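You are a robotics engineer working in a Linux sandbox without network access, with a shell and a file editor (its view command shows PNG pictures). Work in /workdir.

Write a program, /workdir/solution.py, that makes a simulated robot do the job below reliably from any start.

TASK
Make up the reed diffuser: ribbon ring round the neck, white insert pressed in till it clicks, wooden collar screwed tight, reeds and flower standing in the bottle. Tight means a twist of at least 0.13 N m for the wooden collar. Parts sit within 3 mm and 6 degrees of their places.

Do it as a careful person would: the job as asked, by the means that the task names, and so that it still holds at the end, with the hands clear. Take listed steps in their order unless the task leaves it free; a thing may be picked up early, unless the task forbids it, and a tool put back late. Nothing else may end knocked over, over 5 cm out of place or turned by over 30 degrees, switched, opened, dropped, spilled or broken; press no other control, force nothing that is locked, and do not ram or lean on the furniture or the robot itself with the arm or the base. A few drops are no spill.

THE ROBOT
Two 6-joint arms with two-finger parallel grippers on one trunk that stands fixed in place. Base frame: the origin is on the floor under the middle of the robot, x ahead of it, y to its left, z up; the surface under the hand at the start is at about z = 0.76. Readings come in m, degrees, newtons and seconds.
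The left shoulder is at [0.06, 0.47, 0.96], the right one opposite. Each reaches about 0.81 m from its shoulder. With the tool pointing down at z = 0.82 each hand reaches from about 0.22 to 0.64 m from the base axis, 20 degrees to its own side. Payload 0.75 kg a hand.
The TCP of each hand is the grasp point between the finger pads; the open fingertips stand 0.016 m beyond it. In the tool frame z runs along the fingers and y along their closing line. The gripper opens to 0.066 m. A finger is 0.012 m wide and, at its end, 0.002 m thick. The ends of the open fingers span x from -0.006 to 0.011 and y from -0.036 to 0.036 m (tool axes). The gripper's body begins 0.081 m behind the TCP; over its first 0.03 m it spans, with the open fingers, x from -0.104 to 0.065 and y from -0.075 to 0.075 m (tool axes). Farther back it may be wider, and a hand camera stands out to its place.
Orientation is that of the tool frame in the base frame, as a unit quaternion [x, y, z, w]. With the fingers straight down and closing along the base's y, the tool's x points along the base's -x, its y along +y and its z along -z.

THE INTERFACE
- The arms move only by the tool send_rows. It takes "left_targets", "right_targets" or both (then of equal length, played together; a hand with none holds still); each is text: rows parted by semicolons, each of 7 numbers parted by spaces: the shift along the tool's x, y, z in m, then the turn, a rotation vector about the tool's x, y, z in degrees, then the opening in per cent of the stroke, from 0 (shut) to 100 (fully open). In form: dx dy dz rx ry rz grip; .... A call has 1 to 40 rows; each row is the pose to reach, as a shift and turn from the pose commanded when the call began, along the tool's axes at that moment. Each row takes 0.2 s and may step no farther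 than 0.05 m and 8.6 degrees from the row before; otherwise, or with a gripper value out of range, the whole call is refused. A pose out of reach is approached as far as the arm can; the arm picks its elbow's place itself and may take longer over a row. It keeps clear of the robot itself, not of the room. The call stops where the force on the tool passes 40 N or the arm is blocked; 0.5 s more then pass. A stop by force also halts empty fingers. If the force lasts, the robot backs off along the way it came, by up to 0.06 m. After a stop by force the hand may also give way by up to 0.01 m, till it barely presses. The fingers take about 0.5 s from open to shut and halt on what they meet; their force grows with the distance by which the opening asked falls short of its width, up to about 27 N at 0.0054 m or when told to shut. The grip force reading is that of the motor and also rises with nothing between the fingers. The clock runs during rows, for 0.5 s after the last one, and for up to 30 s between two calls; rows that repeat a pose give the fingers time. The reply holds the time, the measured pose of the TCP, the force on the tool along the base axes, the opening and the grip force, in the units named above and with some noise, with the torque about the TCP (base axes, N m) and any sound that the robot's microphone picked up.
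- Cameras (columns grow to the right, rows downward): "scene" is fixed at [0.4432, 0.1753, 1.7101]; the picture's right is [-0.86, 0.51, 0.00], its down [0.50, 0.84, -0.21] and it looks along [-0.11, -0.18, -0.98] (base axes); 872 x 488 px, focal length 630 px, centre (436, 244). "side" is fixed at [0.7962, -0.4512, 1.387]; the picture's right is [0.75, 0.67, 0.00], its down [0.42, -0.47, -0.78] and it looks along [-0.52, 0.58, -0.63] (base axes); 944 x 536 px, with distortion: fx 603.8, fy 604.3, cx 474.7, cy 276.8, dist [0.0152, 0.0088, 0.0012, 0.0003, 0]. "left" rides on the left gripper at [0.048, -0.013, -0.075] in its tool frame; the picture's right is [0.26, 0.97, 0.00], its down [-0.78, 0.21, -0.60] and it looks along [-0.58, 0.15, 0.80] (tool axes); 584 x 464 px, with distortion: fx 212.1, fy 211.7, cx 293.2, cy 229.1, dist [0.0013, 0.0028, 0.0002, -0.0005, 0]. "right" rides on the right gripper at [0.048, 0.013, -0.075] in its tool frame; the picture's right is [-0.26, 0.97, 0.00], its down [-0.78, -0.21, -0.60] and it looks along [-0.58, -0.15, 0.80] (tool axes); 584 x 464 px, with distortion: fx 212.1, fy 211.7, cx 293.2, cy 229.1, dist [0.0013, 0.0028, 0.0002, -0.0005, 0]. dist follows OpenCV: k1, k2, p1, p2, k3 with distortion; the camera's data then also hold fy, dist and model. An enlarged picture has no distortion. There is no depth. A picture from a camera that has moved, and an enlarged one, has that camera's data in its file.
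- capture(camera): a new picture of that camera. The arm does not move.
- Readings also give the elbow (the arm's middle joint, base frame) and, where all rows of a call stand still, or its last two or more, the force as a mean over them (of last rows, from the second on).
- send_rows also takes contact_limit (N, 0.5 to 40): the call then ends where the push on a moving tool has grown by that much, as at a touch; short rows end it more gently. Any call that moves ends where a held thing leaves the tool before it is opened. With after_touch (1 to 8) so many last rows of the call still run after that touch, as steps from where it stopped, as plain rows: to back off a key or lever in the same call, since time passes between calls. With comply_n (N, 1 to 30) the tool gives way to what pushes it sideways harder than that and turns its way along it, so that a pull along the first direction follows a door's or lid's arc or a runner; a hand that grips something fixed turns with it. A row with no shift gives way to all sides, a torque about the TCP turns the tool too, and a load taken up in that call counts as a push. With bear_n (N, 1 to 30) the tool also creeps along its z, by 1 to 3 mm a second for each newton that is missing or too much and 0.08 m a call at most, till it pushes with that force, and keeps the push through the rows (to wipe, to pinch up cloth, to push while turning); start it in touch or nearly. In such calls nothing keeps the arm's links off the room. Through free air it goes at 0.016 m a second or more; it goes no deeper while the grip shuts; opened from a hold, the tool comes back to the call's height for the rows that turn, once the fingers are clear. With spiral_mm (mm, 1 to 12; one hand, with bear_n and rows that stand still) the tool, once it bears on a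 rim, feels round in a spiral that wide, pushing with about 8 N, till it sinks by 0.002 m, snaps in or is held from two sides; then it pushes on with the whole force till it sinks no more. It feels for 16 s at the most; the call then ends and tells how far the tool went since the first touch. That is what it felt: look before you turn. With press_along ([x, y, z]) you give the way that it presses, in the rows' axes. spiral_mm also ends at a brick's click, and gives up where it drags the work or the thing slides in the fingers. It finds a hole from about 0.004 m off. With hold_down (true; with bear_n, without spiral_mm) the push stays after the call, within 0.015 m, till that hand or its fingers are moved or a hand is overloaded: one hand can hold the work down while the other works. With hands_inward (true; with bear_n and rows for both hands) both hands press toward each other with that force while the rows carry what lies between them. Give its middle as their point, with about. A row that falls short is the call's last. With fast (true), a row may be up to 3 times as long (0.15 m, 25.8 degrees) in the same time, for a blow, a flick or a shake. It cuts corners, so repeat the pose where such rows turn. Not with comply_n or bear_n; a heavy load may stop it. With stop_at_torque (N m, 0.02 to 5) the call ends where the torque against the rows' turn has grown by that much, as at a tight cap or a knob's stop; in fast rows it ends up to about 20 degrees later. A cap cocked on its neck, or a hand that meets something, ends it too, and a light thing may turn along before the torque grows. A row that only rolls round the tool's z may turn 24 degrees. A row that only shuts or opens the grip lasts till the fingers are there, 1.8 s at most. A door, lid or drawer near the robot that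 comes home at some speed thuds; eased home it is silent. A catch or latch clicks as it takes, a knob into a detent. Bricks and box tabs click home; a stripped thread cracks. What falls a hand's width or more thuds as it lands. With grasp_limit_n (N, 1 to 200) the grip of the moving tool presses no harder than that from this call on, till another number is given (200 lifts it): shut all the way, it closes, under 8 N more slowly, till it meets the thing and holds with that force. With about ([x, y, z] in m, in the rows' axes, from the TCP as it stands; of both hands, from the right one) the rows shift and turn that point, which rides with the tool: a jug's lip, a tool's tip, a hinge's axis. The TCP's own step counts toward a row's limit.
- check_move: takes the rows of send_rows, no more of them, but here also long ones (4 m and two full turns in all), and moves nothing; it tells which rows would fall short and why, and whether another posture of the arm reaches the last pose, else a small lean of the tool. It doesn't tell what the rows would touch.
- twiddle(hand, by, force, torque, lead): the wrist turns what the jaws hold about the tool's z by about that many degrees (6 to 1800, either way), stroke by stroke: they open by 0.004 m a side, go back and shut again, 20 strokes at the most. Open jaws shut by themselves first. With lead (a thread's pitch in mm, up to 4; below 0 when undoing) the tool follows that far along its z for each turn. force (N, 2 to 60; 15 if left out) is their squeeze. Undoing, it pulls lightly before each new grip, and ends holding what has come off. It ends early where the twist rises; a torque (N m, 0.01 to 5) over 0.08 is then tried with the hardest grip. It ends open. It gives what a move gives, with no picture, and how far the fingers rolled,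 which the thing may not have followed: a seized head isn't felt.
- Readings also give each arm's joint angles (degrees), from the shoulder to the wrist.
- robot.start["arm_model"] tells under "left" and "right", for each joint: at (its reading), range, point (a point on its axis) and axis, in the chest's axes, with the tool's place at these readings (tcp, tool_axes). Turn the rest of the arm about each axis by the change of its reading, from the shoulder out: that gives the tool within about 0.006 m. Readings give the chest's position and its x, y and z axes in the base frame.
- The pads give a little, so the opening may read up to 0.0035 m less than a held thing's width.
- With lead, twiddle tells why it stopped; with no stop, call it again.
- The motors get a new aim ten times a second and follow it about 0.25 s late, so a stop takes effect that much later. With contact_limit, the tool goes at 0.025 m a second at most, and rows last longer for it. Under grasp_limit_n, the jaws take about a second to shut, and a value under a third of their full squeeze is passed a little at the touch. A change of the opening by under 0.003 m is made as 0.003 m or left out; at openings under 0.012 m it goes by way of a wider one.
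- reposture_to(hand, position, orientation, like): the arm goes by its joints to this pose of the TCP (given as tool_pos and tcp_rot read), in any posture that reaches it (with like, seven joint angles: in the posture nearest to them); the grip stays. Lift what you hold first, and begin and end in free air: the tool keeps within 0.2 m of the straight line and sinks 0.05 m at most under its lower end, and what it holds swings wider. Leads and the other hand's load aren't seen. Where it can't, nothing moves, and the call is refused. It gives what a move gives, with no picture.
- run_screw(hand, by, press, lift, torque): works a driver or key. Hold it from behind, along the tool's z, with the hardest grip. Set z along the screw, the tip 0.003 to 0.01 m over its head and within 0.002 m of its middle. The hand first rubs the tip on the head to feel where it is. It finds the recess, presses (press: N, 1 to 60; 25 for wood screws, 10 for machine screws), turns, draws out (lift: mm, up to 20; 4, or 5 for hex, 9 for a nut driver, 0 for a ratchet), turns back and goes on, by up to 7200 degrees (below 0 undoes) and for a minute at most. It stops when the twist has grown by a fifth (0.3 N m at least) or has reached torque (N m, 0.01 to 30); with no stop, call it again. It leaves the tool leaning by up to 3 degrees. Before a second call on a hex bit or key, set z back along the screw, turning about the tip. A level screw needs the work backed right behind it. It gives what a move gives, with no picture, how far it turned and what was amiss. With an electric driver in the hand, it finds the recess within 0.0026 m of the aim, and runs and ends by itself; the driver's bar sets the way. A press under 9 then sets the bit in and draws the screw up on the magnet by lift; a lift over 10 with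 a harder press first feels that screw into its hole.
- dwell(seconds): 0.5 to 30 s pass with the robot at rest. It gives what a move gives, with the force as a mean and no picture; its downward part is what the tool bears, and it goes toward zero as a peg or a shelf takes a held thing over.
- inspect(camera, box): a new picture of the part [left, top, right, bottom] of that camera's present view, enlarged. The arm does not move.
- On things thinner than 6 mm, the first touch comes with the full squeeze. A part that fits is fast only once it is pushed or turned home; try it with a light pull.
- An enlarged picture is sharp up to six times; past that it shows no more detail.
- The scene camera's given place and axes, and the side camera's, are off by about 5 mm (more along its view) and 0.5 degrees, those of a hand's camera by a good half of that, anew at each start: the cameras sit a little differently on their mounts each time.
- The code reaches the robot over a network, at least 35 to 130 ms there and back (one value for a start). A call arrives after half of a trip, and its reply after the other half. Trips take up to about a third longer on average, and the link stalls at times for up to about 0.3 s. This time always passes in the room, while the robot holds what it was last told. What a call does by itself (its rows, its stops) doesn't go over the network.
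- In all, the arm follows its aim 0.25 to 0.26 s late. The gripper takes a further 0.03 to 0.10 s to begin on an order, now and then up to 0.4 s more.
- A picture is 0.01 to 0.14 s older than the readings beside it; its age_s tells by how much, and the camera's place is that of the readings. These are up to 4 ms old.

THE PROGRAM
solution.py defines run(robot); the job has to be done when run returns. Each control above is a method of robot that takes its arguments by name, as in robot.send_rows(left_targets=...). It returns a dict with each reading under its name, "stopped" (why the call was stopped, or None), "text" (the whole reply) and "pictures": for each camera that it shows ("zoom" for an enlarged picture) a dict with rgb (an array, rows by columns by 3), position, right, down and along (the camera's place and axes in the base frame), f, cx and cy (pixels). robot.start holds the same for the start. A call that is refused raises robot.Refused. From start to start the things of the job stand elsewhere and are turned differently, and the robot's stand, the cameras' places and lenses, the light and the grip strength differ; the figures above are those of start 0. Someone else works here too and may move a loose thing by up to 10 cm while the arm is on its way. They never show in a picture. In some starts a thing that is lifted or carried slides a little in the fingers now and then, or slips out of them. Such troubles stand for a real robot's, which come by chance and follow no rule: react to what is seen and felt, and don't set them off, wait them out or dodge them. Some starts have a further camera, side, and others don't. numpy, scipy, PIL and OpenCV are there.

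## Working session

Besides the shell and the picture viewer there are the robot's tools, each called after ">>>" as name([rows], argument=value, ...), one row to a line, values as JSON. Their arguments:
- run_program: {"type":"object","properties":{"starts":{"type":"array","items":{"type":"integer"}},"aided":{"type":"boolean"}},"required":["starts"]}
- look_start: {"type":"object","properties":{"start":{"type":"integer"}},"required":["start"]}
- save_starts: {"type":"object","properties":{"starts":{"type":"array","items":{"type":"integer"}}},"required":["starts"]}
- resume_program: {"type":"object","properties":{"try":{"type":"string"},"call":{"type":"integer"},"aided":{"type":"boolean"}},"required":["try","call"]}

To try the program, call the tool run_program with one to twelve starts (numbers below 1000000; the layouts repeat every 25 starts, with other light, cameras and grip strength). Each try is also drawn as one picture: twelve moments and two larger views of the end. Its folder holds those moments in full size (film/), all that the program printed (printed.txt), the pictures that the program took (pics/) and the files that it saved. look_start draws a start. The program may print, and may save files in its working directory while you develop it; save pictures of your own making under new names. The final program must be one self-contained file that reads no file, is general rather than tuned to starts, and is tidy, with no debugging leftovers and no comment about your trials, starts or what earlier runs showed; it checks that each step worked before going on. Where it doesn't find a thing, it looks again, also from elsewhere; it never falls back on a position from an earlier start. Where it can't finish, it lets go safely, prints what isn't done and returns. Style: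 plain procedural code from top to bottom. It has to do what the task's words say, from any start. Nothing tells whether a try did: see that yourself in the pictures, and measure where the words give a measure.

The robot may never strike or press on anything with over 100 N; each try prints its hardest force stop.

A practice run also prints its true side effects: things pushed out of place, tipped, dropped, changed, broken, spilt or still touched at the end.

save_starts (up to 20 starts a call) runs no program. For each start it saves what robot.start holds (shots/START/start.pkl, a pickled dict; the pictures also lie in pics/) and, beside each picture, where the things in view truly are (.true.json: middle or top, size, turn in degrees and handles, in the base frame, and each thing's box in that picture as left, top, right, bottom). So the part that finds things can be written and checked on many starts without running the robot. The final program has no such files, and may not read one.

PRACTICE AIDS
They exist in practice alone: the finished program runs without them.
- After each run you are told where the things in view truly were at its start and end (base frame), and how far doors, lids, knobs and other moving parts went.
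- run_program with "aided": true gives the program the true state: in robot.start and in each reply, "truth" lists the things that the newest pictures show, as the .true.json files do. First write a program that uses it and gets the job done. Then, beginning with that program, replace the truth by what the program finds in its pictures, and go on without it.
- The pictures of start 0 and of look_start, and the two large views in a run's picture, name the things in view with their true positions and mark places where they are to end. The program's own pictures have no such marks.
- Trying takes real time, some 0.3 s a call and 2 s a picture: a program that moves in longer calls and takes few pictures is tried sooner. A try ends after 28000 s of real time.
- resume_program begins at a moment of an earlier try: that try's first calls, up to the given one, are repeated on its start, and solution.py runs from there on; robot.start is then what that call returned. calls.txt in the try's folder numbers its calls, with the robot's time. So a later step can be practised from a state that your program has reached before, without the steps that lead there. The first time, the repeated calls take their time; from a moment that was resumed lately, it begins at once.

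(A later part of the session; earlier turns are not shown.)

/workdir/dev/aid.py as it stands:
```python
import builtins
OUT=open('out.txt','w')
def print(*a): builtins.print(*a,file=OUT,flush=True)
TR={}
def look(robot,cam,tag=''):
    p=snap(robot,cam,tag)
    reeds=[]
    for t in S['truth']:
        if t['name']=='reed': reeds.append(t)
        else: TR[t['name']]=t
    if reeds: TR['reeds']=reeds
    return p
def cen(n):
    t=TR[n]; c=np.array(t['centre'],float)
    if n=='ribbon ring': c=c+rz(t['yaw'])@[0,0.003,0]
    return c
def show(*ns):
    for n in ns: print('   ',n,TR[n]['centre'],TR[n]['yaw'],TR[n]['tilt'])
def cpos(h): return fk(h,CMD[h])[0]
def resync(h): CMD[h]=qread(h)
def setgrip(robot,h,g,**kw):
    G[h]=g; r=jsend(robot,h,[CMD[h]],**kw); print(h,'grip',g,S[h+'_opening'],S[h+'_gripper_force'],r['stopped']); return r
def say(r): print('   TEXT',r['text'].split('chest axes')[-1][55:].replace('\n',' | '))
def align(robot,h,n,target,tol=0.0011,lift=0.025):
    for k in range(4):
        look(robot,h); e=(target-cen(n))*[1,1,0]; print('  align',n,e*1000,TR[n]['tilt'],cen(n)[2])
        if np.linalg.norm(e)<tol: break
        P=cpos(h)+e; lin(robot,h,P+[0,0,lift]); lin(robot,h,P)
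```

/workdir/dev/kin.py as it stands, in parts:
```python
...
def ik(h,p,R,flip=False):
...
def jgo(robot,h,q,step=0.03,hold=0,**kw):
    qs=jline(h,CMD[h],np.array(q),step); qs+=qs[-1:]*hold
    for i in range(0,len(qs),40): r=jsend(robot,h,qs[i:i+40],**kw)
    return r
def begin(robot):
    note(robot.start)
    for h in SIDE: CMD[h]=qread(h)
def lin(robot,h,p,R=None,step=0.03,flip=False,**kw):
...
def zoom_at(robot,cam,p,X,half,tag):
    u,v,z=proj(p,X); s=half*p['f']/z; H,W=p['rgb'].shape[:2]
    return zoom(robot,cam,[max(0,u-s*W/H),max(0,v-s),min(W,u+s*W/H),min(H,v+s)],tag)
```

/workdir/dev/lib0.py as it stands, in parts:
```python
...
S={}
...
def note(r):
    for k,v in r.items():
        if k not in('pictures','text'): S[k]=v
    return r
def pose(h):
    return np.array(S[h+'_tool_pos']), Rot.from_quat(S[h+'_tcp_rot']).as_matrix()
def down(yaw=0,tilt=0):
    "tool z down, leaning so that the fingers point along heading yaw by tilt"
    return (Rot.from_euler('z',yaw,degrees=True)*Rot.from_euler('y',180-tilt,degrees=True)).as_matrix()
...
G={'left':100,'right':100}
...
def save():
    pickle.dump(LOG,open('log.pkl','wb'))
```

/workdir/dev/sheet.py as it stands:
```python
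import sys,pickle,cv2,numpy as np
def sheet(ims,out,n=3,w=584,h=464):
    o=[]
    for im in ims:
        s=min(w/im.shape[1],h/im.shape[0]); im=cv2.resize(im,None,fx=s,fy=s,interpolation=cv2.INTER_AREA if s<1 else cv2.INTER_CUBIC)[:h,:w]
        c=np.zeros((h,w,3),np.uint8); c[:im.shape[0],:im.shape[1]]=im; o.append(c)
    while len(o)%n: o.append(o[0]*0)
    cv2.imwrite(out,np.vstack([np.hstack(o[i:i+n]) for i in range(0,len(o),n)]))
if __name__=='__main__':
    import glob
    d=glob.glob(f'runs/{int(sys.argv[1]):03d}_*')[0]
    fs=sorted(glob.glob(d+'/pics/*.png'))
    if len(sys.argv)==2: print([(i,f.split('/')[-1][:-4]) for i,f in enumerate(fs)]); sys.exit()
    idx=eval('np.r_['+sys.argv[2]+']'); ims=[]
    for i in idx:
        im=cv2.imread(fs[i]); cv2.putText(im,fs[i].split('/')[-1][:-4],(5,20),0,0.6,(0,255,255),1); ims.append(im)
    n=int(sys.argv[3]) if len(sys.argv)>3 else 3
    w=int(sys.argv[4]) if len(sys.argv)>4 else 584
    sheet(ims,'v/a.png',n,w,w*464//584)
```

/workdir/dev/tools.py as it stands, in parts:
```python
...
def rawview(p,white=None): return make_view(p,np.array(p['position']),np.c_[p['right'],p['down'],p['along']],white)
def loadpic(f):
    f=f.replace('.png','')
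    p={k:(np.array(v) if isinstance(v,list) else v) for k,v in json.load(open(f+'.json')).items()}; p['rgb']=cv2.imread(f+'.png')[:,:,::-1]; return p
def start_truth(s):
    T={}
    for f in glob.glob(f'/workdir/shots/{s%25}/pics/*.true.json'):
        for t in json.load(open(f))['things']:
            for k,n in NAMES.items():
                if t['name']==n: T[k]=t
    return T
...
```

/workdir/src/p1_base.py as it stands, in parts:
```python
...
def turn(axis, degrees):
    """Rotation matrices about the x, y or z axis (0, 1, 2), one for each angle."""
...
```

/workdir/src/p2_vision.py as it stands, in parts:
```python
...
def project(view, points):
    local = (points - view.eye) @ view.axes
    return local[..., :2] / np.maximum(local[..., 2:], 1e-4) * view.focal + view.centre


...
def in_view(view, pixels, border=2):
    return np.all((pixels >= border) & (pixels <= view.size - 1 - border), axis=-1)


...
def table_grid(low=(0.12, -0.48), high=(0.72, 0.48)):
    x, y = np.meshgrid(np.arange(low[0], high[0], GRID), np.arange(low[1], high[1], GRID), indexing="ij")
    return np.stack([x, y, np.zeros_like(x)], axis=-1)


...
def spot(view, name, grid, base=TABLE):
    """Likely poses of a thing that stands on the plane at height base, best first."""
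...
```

>>> resume_program(try="010_start0", call=68, aided=true)

```text
start 0: the program ran to its end; ended at 86 s after 6 calls; force stops 0; side effects: rd bottle is still touched; rd insert is still touched; picture: runs/011_start0/film.png
truly, at the start (base frame, m): diffuser bottle middle [0.439, 0.083, 0.819], turned -46.0 degrees; ribbon ring middle [0.516, -0.139, 0.764], turned -17.0 degrees; reed middle [0.389, -0.047, 0.859], turned -90.0 degrees; reed middle [0.389, -0.123, 0.859], turned -90.0 degrees; reed middle [0.441, -0.047, 0.859], turned -90.0 degrees; wood flower middle [0.302, -0.114, 0.765], turned 39.0 degrees; neck insert middle [0.497, 0.21, 0.766], turned -7.0 degrees; wooden collar middle [0.338, 0.009, 0.772], turned 29.0 degrees; reed block middle [0.415, -0.085, 0.777], turned -90.0 degrees; 25 dollar hang tag middle [0.338, 0.287, 0.76], turned 177.0 degrees; 35 dollar hang tag middle [0.395, 0.287, 0.76], turned 180.0 degrees; 50 dollar hang tag middle [0.452, 0.287, 0.76], turned -177.0 degrees; fern gift bow middle [0.703, 0.191, 0.986], turned -88.0 degrees; fern gift bag front handle middle [0.721, 0.195, 1.003], turned -88.0 degrees; fern gift bag back handle middle [0.767, 0.2, 1.009], turned -90.0 degrees; bottle cap middle [0.744, 0.234, 0.914], turned -83.0 degrees
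truly, at the end (base frame, m): diffuser bottle middle [0.44, 0.082, 0.819], turned -44.0 degrees; ribbon ring middle [0.439, 0.078, 0.857], turned -18.0 degrees; reed middle [0.389, -0.049, 0.859], turned -90.0 degrees; reed middle [0.388, -0.121, 0.859], turned -90.0 degrees; reed middle [0.441, -0.049, 0.859], turned -90.0 degrees; wood flower middle [0.302, -0.114, 0.765], turned 39.0 degrees; neck insert middle [0.44, 0.081, 0.884], turned -2.0 degrees; wooden collar middle [0.338, 0.009, 0.772], turned 29.0 degrees; reed block middle [0.415, -0.085, 0.777], turned -90.0 degrees; 50 dollar hang tag middle [0.452, 0.287, 0.76], turned -177.0 degrees; 35 dollar hang tag middle [0.395, 0.287, 0.76], turned 180.0 degrees; 25 dollar hang tag middle [0.338, 0.287, 0.76], turned 177.0 degrees; packed bath pouf middle [0.696, 0.217, 0.815], turned -86.0 degrees; fern gift bow middle [0.703, 0.191, 0.986], turned -88.0 degrees; fern gift bag middle [0.736, 0.201, 0.861]; clear cap middle [0.75, 0.159, 0.934], turned -85.0 degrees
```

```bash
cd /workdir && cut -c1-600 runs/011_start0/out.txt; python dev/sheet.py 11 "1,3" 2 584
```

```text
26.7 0.0245
   TEXT 1.0]]
[0.4433 0.0807 0.8945] [-3.2, 0.8, 14.8] 85.8
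    neck insert [0.44, 0.081, 0.884] -2.0 13
    diffuser bottle [0.44, 0.082, 0.819] -44.0 1
```

View /workdir/v/a.png

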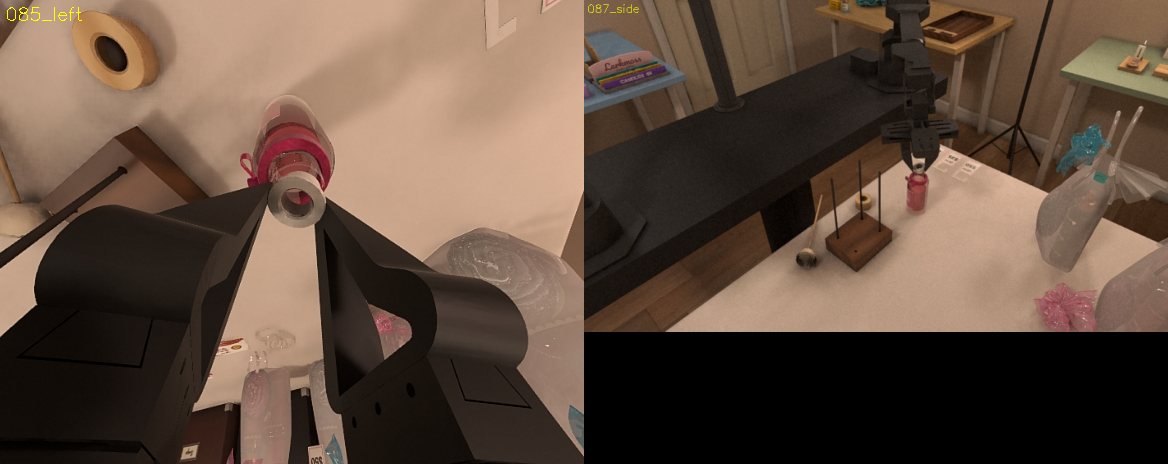

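```bash
cd /workdir && cat >> dev/aid.py <<'EOF'
def say(r): print('   TEXT',' | '.join(l for l in r['text'].split('\n') if not l.startswith(('left_','right_','chest','right joints','left joints','truth','time_s'))))
def both(robot,h,B,w=0.04):
    p=look(robot,h); zoom_at(robot,h,p,B,w,'z'); p=look(robot,'side'); zoom_at(robot,'side',p,B,w,'z')
def still(h,n=2,g=None): return {h+'_targets':';'.join(['0 0 0 0 0 0 %g'%(G[h] if g is None else g)]*n)}
def st(h): print('   ',h,pose(h)[0],'F',S[h+'_wrist_force'],'T',S[h+'_wrist_torque'],'open',S[h+'_opening'],S[h+'_gripper_force'],'t',S['time_s'])
EOF
cat > dev/e8.py <<'EOF'
def run(robot):
    begin(robot); h='left'; G[h]=0
    B=np.array([0.439,0.083,0.878])
    G[h]=46
    r=note(robot.send_rows(**still(h,3))); say(r); st(h)
    both(robot,h,B); show('neck insert','diffuser bottle')
    save()
EOF
cat dev/lib0.py dev/kin.py dev/aid.py dev/e8.py > solution.py
```

```text
(no output)
```

>>> resume_program(try="010_start0", call=68, aided=true)

```text
start 0: the program ran to its end; ended at 69 s after 5 calls; force stops 0; side effects: rd insert is still touched; picture: runs/012_start0/film.png
truly, at the start (base frame, m): diffuser bottle middle [0.439, 0.083, 0.819], turned -46.0 degrees; ribbon ring middle [0.516, -0.139, 0.764], turned -17.0 degrees; reed middle [0.389, -0.047, 0.859], turned -90.0 degrees; reed middle [0.389, -0.123, 0.859], turned -90.0 degrees; reed middle [0.441, -0.047, 0.859], turned -90.0 degrees; wood flower middle [0.302, -0.114, 0.765], turned 39.0 degrees; neck insert middle [0.497, 0.21, 0.766], turned -7.0 degrees; wooden collar middle [0.338, 0.009, 0.772], turned 29.0 degrees; reed block middle [0.415, -0.085, 0.777], turned -90.0 degrees; 25 dollar hang tag middle [0.338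, 0.287, 0.76], turned 177.0 degrees; 35 dollar hang tag middle [0.395, 0.287, 0.76], turned 180.0 degrees; 50 dollar hang tag middle [0.452, 0.287, 0.76], turned -177.0 degrees; fern gift bow middle [0.703, 0.191, 0.986], turned -88.0 degrees; fern gift bag front handle middle [0.721, 0.195, 1.003], turned -88.0 degrees; fern gift bag back handle middle [0.767, 0.2, 1.009], turned -90.0 degrees; bottle cap middle [0.744, 0.234, 0.914], turned -83.0 degrees
truly, at the end (base frame, m): diffuser bottle middle [0.439, 0.083, 0.819], turned -46.0 degrees; ribbon ring middle [0.438, 0.079, 0.857], turned -19.0 degrees; reed middle [0.389, -0.049, 0.859], turned -90.0 degrees; reed middle [0.388, -0.121, 0.859], turned -90.0 degrees; reed middle [0.441, -0.049, 0.859], turned -90.0 degrees; wood flower middle [0.302, -0.114, 0.765], turned 39.0 degrees; neck insert middle [0.44, 0.084, 0.883], turned -20.0 degrees; wooden collar middle [0.338, 0.009, 0.772], turned 29.0 degrees; reed block middle [0.415, -0.085, 0.777], turned -90.0 degrees; 50 dollar hang tag middle [0.452, 0.287, 0.76], turned -177.0 degrees; 35 dollar hang tag middle [0.395, 0.287, 0.76], turned 180.0 degrees; 25 dollar hang tag middle [0.338, 0.287, 0.76], turned 177.0 degrees; packed bath pouf middle [0.696, 0.217, 0.815], turned -86.0 degrees; fern gift bow middle [0.703, 0.191, 0.986], turned -88.0 degrees; clear cap middle [0.75, 0.159, 0.934], turned -85.0 degrees; fern gift bag middle [0.736, 0.201, 0.861]
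```

```bash
cd /workdir && cut -c1-600 runs/012_start0/out.txt; python dev/sheet.py 12 "-3,-1" 2 584
```

```text
   TEXT 
    left [0.4429 0.0848 0.8988] F [6.9, -6.2, 0.5] T [-0.01, 0.12, 0.01] open 0.0299 0.1 t 68.8
    neck insert [0.44, 0.084, 0.883] -13.0 16
    diffuser bottle [0.439, 0.083, 0.819] -46.0 0
```

View /workdir/v/a.png

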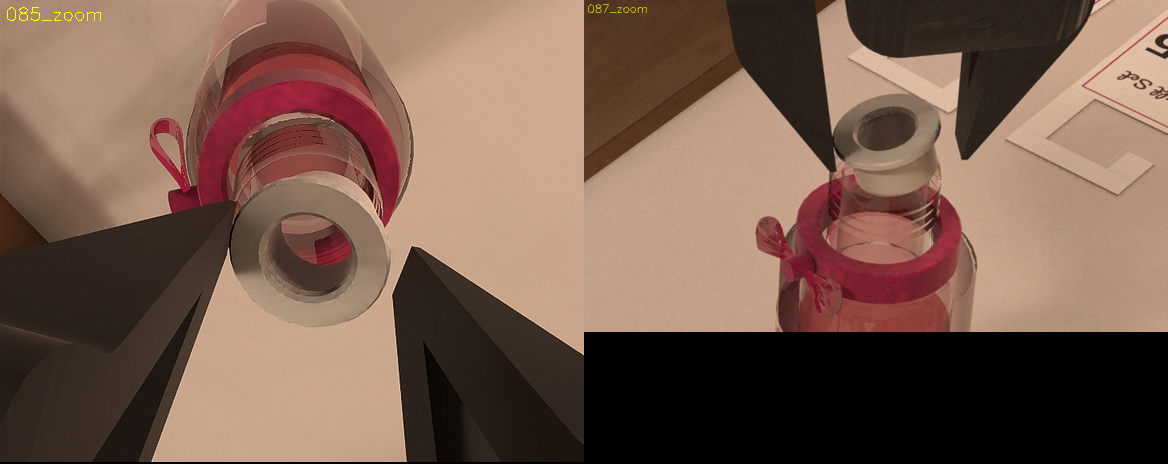

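```bash
cd /workdir && tail -6 runs/012_start0/calls.txt | tr '\n' ';'; cat > dev/e8.py <<'EOF'
def run(robot):
    begin(robot); h='left'
    B=np.array([0.439,0.083,0.878])
    setgrip(robot,h,70)
    r=note(robot.send_rows(left_targets='0 0 -0.02 0 0 0 70;0 0 -0.045 0 0 0 70')); st(h); look(robot,h); show('neck insert')
    G[h]=25
    r=note(robot.send_rows(**still(h,1))); say(r); st(h)
    both(robot,h,B); show('neck insert','diffuser bottle')
    for f in (3,8,15,25):
        r=note(robot.send_rows(**still(h,3),bear_n=f)); print(r['text'][-400:]); st(h)
        both(robot,h,B); show('neck insert','diffuser bottle')
    save()
EOF
cat dev/lib0.py dev/kin.py dev/aid.py dev/e8.py > solution.py
```

```text
68 67.4 s capture;69 68.8 s send_rows;70 68.9 s capture;71 69.0 s inspect;72 69.1 s capture;73 69.2 s inspect;
```

>>> resume_program(try="012_start0", call=69, aided=true)

```text
start 0: the program ran to its end; ended at 80 s after 28 calls; force stops 0; side effects: rd insert is still touched; picture: runs/013_start0/film.png
truly, at the start (base frame, m): diffuser bottle middle [0.439, 0.083, 0.819], turned -46.0 degrees; ribbon ring middle [0.516, -0.139, 0.764], turned -17.0 degrees; reed middle [0.389, -0.047, 0.859], turned -90.0 degrees; reed middle [0.389, -0.123, 0.859], turned -90.0 degrees; reed middle [0.441, -0.047, 0.859], turned -90.0 degrees; wood flower middle [0.302, -0.114, 0.765], turned 39.0 degrees; neck insert middle [0.497, 0.21, 0.766], turned -7.0 degrees; wooden collar middle [0.338, 0.009, 0.772], turned 29.0 degrees; reed block middle [0.415, -0.085, 0.777], turned -90.0 degrees; 25 dollar hang tag middle [0.338, 0.287, 0.76], turned 177.0 degrees; 35 dollar hang tag middle [0.395, 0.287, 0.76], turned 180.0 degrees; 50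 dollar hang tag middle [0.452, 0.287, 0.76], turned -177.0 degrees; fern gift bow middle [0.703, 0.191, 0.986], turned -88.0 degrees; fern gift bag front handle middle [0.721, 0.195, 1.003], turned -88.0 degrees; fern gift bag back handle middle [0.767, 0.2, 1.009], turned -90.0 degrees; bottle cap middle [0.744, 0.234, 0.914], turned -83.0 degrees
truly, at the end (base frame, m): diffuser bottle middle [0.439, 0.082, 0.819], turned -46.0 degrees; ribbon ring middle [0.438, 0.078, 0.857], turned -19.0 degrees; reed middle [0.389, -0.049, 0.859], turned -90.0 degrees; reed middle [0.388, -0.121, 0.859], turned -90.0 degrees; reed middle [0.441, -0.049, 0.859], turned -90.0 degrees; wood flower middle [0.302, -0.114, 0.765], turned 39.0 degrees; neck insert middle [0.439, 0.08, 0.882], turned -21.0 degrees; wooden collar middle [0.338, 0.009, 0.772], turned 29.0 degrees; reed block middle [0.415, -0.085, 0.777], turned -90.0 degrees; 50 dollar hang tag middle [0.452, 0.287, 0.76], turned -177.0 degrees; 35 dollar hang tag middle [0.395, 0.287, 0.76], turned 180.0 degrees; 25 dollar hang tag middle [0.338, 0.287, 0.76], turned 177.0 degrees; packed bath pouf middle [0.696, 0.217, 0.815], turned -86.0 degrees; fern gift bow middle [0.703, 0.191, 0.986], turned -88.0 degrees; clear cap middle [0.75, 0.159, 0.934], turned -85.0 degrees; fern gift bag middle [0.736, 0.201, 0.861]
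```

```bash
cd /workdir && grep -v "^left_\|^right\|^chest" runs/013_start0/out.txt | cut -c1-300; python dev/sheet.py 13 "-17,-13,-9,-5,-1,-3" 3 500
```

```text
left grip 70 0.0461 0.0 None
    left [0.4414 0.0857 0.9316] F [1.0, -0.1, -4.3] T [-0.07, -0.19, 0.02] open 0.0461 0.0 t 70.8
    neck insert [0.438, 0.082, 0.881] -20.0 34
   TEXT 
    left [0.4419 0.0857 0.9362] F [5.7, -6.8, -0.9] T [0.03, 0.14, -0.05] open 0.0191 0.1 t 73.3
    neck insert [0.438, 0.082, 0.881] -20.0 34
    diffuser bottle [0.439, 0.083, 0.819] -46.0 0
, 0.0]
left joints allow a turn about the tool's z of: [170.0, -170.0]
    left [0.4429 0.0844 0.9329] F [10.2, -10.6, 1.9] T [0.06, 0.16, -0.01] open 0.0162 0.0 t 74.9
    neck insert [0.438, 0.082, 0.881] -20.0 34
    diffuser bottle [0.439, 0.083, 0.819] -46.0 0
.0, -0.2]
left joints allow a turn about the tool's z of: [170.0, -170.0]
    left [0.4427 0.0847 0.9226] F [10.6, -10.7, 0.5] T [0.1, 0.16, 0.01] open 0.0162 0.1 t 76.5
    neck insert [0.438, 0.082, 0.881] -20.0 34
    diffuser bottle [0.439, 0.083, 0.819] -46.0 0
0, 0.4]
left joints allow a turn about the tool's z of: [170.0, -170.0]
    left [0.4427 0.0849 0.908 ] F [9.3, -8.1, 1.6] T [0.07, 0.18, 0.02] open 0.0162 0.2 t 78.1
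    neck insert [0.438, 0.082, 0.881] -20.0 34
    diffuser bottle [0.439, 0.083, 0.819] -46.0 0
8, -0.1]
left joints allow a turn about the tool's z of: [170.0, -170.0]
    left [0.4435 0.0839 0.8989] F [5.8, -4.1, 4.6] T [0.11, 0.2, 0.04] open 0.0158 0.0 t 79.7
    neck insert [0.439, 0.08, 0.882] -21.0 37
    diffuser bottle [0.439, 0.082, 0.819] -46.0 1
```

View /workdir/v/a.png

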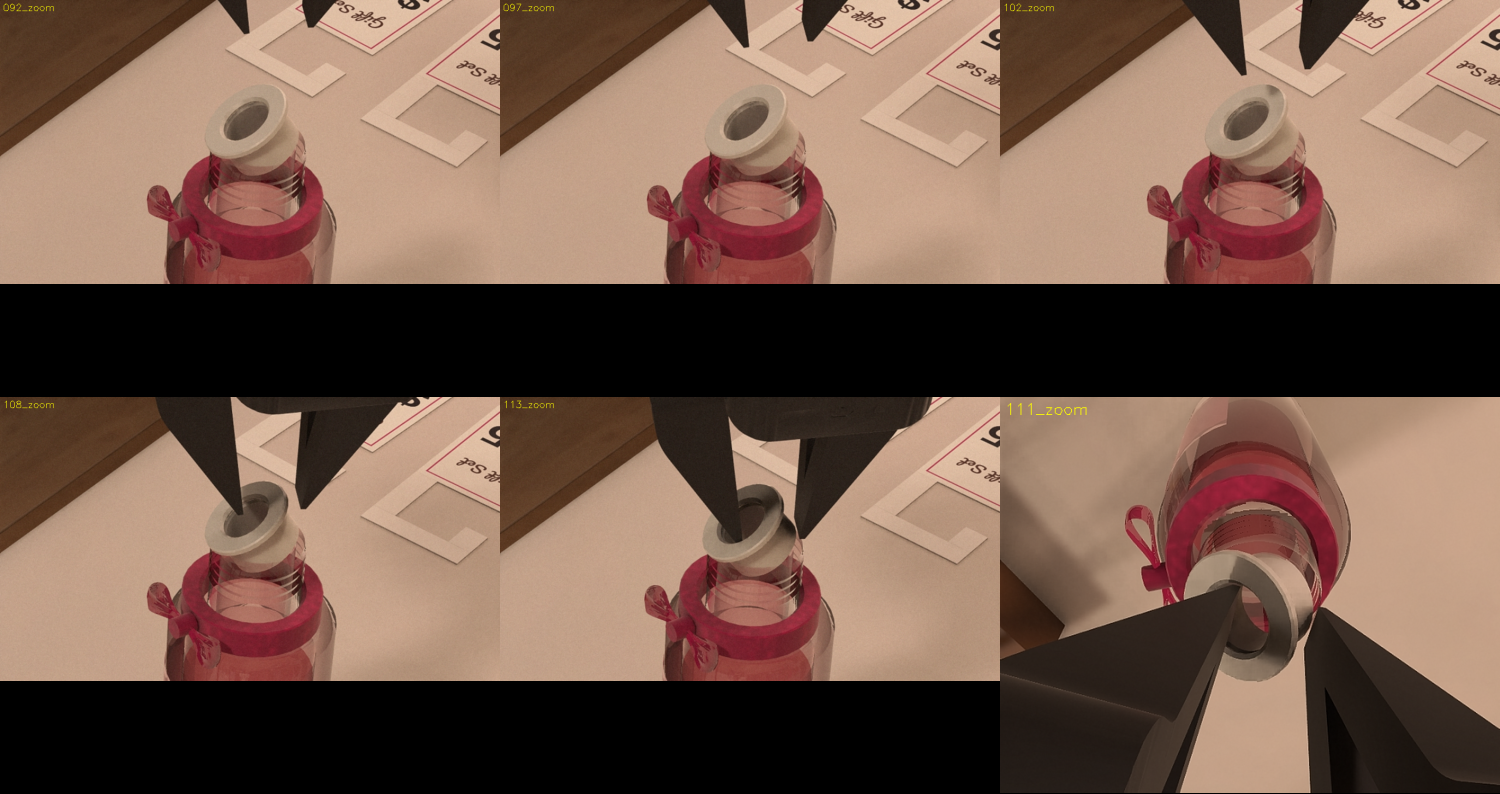

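```bash
cd /workdir
cat > dev/e9.py <<'EOF'
def run(robot):
    begin(robot); G['left']=0
    B=np.array([0.439,0.083,0.878])
    h='right'
    R=down(15,70)
    lin(robot,h,np.array([0.3,-0.2,1.1]),down(30,30))
    jgo(robot,h,ik(h,B-R[:,2]*0.09+[0,0,0.12],R))
    for dz in (0.05,0.02,0.0):
        lin(robot,h,B-R[:,2]*0.08+[0,0,dz],R)
        p=look(robot,h)
        zoom_at(robot,h,p,B,0.05,'z')
    save()
EOF
cat dev/lib0.py dev/kin.py dev/aid.py dev/e9.py > solution.py
```

```text
(no output)
```

>>> resume_program(try="010_start0", call=58, aided=true)

```text
start 0: the program ran to its end; ended at 73 s after 11 calls; force stops 1, the hardest at 40 N; side effects: rd bottle is still touched; rd insert is still touched; picture: runs/014_start0/film.png
truly, at the start (base frame, m): diffuser bottle middle [0.439, 0.083, 0.819], turned -46.0 degrees; ribbon ring middle [0.516, -0.139, 0.764], turned -17.0 degrees; reed middle [0.389, -0.047, 0.859], turned -90.0 degrees; reed middle [0.389, -0.123, 0.859], turned -90.0 degrees; reed middle [0.441, -0.047, 0.859], turned -90.0 degrees; wood flower middle [0.302, -0.114, 0.765], turned 39.0 degrees; neck insert middle [0.497, 0.21, 0.766], turned -7.0 degrees; wooden collar middle [0.338, 0.009, 0.772], turned 29.0 degrees; reed block middle [0.415, -0.085, 0.777], turned -90.0 degrees; 25 dollar hang tag middle [0.338, 0.287, 0.76], turned 177.0 degrees; 35 dollar hang tag middle [0.395, 0.287, 0.76], turned 180.0 degrees; 50 dollar hang tag middle [0.452, 0.287, 0.76], turned -177.0 degrees; fern gift bow middle [0.703, 0.191, 0.986], turned -88.0 degrees; fern gift bag front handle middle [0.721, 0.195, 1.003], turned -88.0 degrees; fern gift bag back handle middle [0.767, 0.2, 1.009], turned -90.0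 degrees; bottle cap middle [0.744, 0.234, 0.914], turned -83.0 degrees
truly, at the end (base frame, m): diffuser bottle middle [0.441, 0.085, 0.82], turned -46.0 degrees; ribbon ring middle [0.441, 0.082, 0.857], turned -19.0 degrees; reed middle [0.389, -0.049, 0.859], turned -90.0 degrees; reed middle [0.388, -0.121, 0.859], turned -90.0 degrees; reed middle [0.441, -0.049, 0.859], turned -90.0 degrees; wood flower middle [0.302, -0.114, 0.765], turned 39.0 degrees; neck insert middle [0.452, 0.103, 0.884], turned 2.0 degrees; wooden collar middle [0.338, 0.009, 0.772], turned 29.0 degrees; reed block middle [0.415, -0.085, 0.777], turned -90.0 degrees; 50 dollar hang tag middle [0.452, 0.287, 0.76], turned -177.0 degrees; 35 dollar hang tag middle [0.395, 0.287, 0.76], turned 180.0 degrees; 25 dollar hang tag middle [0.338, 0.287, 0.76], turned 177.0 degrees; packed bath pouf middle [0.696, 0.217, 0.815], turned -86.0 degrees; fern gift bow middle [0.703, 0.191, 0.986], turned -88.0 degrees; fern gift bag middle [0.736, 0.201, 0.861]; clear cap middle [0.75, 0.159, 0.934], turned -85.0 degrees
```

```bash
cd /workdir && cat runs/014_start0/out.txt | cut -c1-200; python dev/sheet.py 14 "-6:0" 3 584
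```

```text
right lin [ 0.3 -0.2  1.1] err [-1.3 -2.8 -3.5] [ 55.6 -17.3 106.2 -14.6  65.   28.7] None [-3.6, -5.0, -2.8]
right lin [0.3664 0.0635 0.9554] err [ 0.7  7.1 45. ] [ 76.   36.2  76.4 -86.4  56.9 104.3] None [-2.7, -0.1, 25.4]
right lin [0.3664 0.0635 0.9254] err [ 3.7  9.9 68.6] [ 75.8  37.5  76.7 -89.9  56.9 106.8] None [-4.2, -5.8, 35.1]
right lin [0.3664 0.0635 0.9054] err [ 4.9 11.6 87.7] [ 75.8  38.   76.8 -91.8  57.1 107. ] stopped in row 1 (right hand): the force on the tool passed its limit at 40 N (the readings are from after t
```

View /workdir/v/a.png

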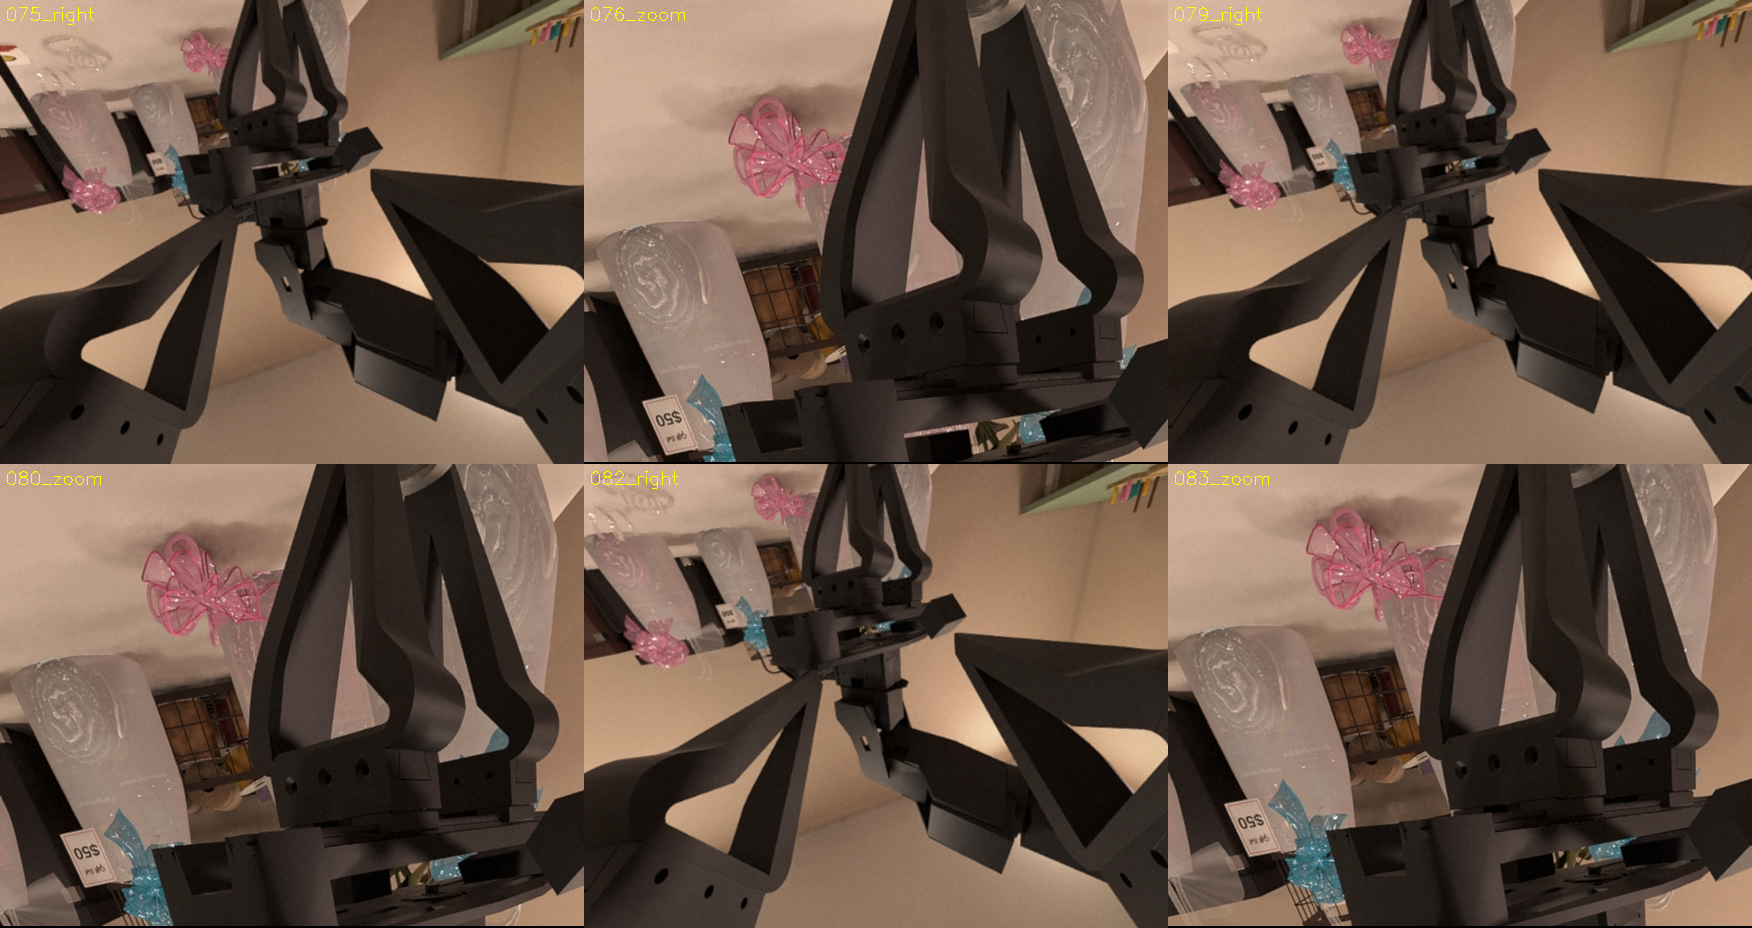

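```bash
cd /workdir && cat > dev/m1.py <<'EOF'
exec(open('/workdir/dev/tools.py').read())
def L(run,name): return loadpic(glob.glob(f'/workdir/runs/{run:03d}_*/pics/{name}.png')[0])
ims=[]
for run,name in ((6,'015_zoom'),(6,'006_zoom'),(10,'048_zoom'),(9,'035_zoom')):
    v=rawview(L(run,name))
    pink=v.image@PINK
    g=np.clip((pink+0.03)*900,0,255).astype('u1')
    ims.append(cv2.resize(np.clip(v.image[:,:,::-1]*190,0,255).astype('u1'),None,fx=1,fy=1)); ims.append(cv2.cvtColor(g,cv2.COLOR_GRAY2BGR))
ims=[im[:,200:-200] if im.shape[1]>600 else im for im in ims]
sheet(ims,'v/a.png',4,500,440)
EOF
python dev/m1.py
```

```text
(no output)
```

View /workdir/v/a.png

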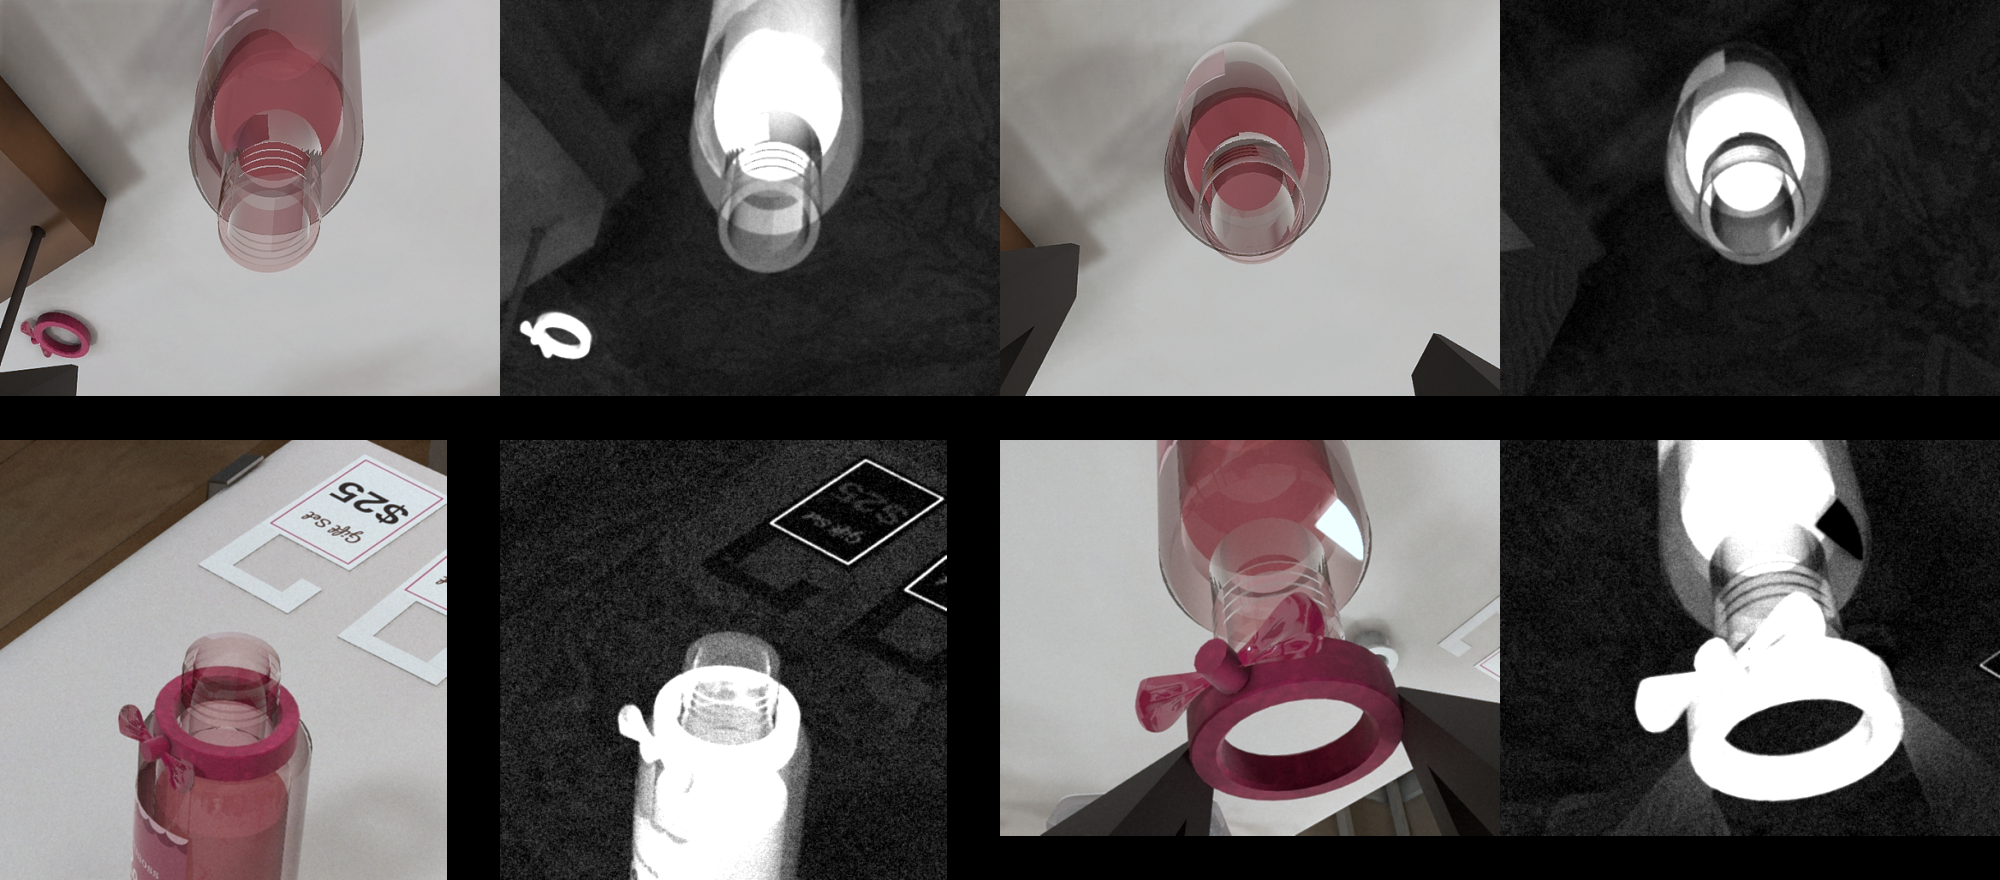

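```bash
cd /workdir && cat > dev/c1.py <<'EOF'
exec(open('/workdir/dev/tools.py').read())
import time
OBS={}
for s in (0,4,6,9):
    log=pickle.load(open(f'/workdir/runs/007_start{s}/log.pkl','rb')); T=start_truth(s); obs=[]
    for k,(tag,cam,p,S) in enumerate(log):
        if tag!='cal': continue
        v=rawview(p)
        for name in('ring','insert','collar','bottle','block'):
            t=T[name]; c=np.array(t['centre']); c[2]=TABLE
            if name=='ring': c=c+turn(2,t['yaw'])@[0,0.003,0]
            if not in_view(v,project(v,c),15) or (c-v.eye)@v.axes[:,2]<0.05: continue
            r=0.13 if name=='block' else 0.08
            cands=spot(v,name,table_grid(c[:2]-r,c[:2]+r))
            if not cands: continue
            f=fit(v,cands[0],reach=0.006)
            if f.count<12: continue
            f=fit(v,f,reach=0.003)
            obs.append(dict(k=k,hand=cam,name=name,S=S,eye=v.eye,axes=v.axes,true=c,yaw=t['yaw'],place=f.place,faxes=f.axes,sharp=getattr(f,'sharp',None),match=f.match,count=f.count,score=cands[0].score))
    OBS[s]=obs
    for name in('ring','insert','collar','bottle','block'):
        o=[x for x in obs if x['name']==name]
        print(s,name,len(o),np.round(np.percentile([x['match'] for x in o],[10,30,50,70,90]),2))
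pickle.dump(OBS,open('v/obs.pkl','wb'))
EOF
time python dev/c1.py
```

```text
0 ring 29 [0.79 0.92 0.96 0.97 1.  ]
0 insert 31 [0.89 1.   1.   1.   1.  ]
0 collar 31 [0.84 1.   1.   1.   1.  ]
0 bottle 34 [0.57 0.65 0.73 0.76 0.8 ]
0 block 32 [0.36 0.59 0.7  0.95 0.98]
4 ring 21 [0.93 0.96 0.97 0.98 0.99]
4 insert 31 [1. 1. 1. 1. 1.]
4 collar 31 [0.99 1.   1.   1.   1.  ]
4 bottle 36 [0.66 0.68 0.74 0.77 0.81]
4 block 35 [0.39 0.55 0.63 0.96 0.99]
6 ring 16 [0.67 0.8  0.95 0.97 0.99]
6 insert 27 [0.96 1.   1.   1.   1.  ]
6 collar 25 [0.77 1.   1.   1.   1.  ]
6 bottle 30 [0.43 0.53 0.61 0.71 0.77]
6 block 34 [0.37 0.5  0.61 0.78 0.92]
9 ring 24 [0.75 0.92 0.96 0.98 1.  ]
9 insert 30 [0.99 1.   1.   1.   1.  ]
9 collar 22 [0.81 1.   1.   1.   1.  ]
9 bottle 29 [0.35 0.67 0.7  0.72 0.77]
9 block 32 [0.34 0.62 0.73 0.94 0.98]
real	1m15.283s
user	1m14.430s
sys	0m1.164s
```

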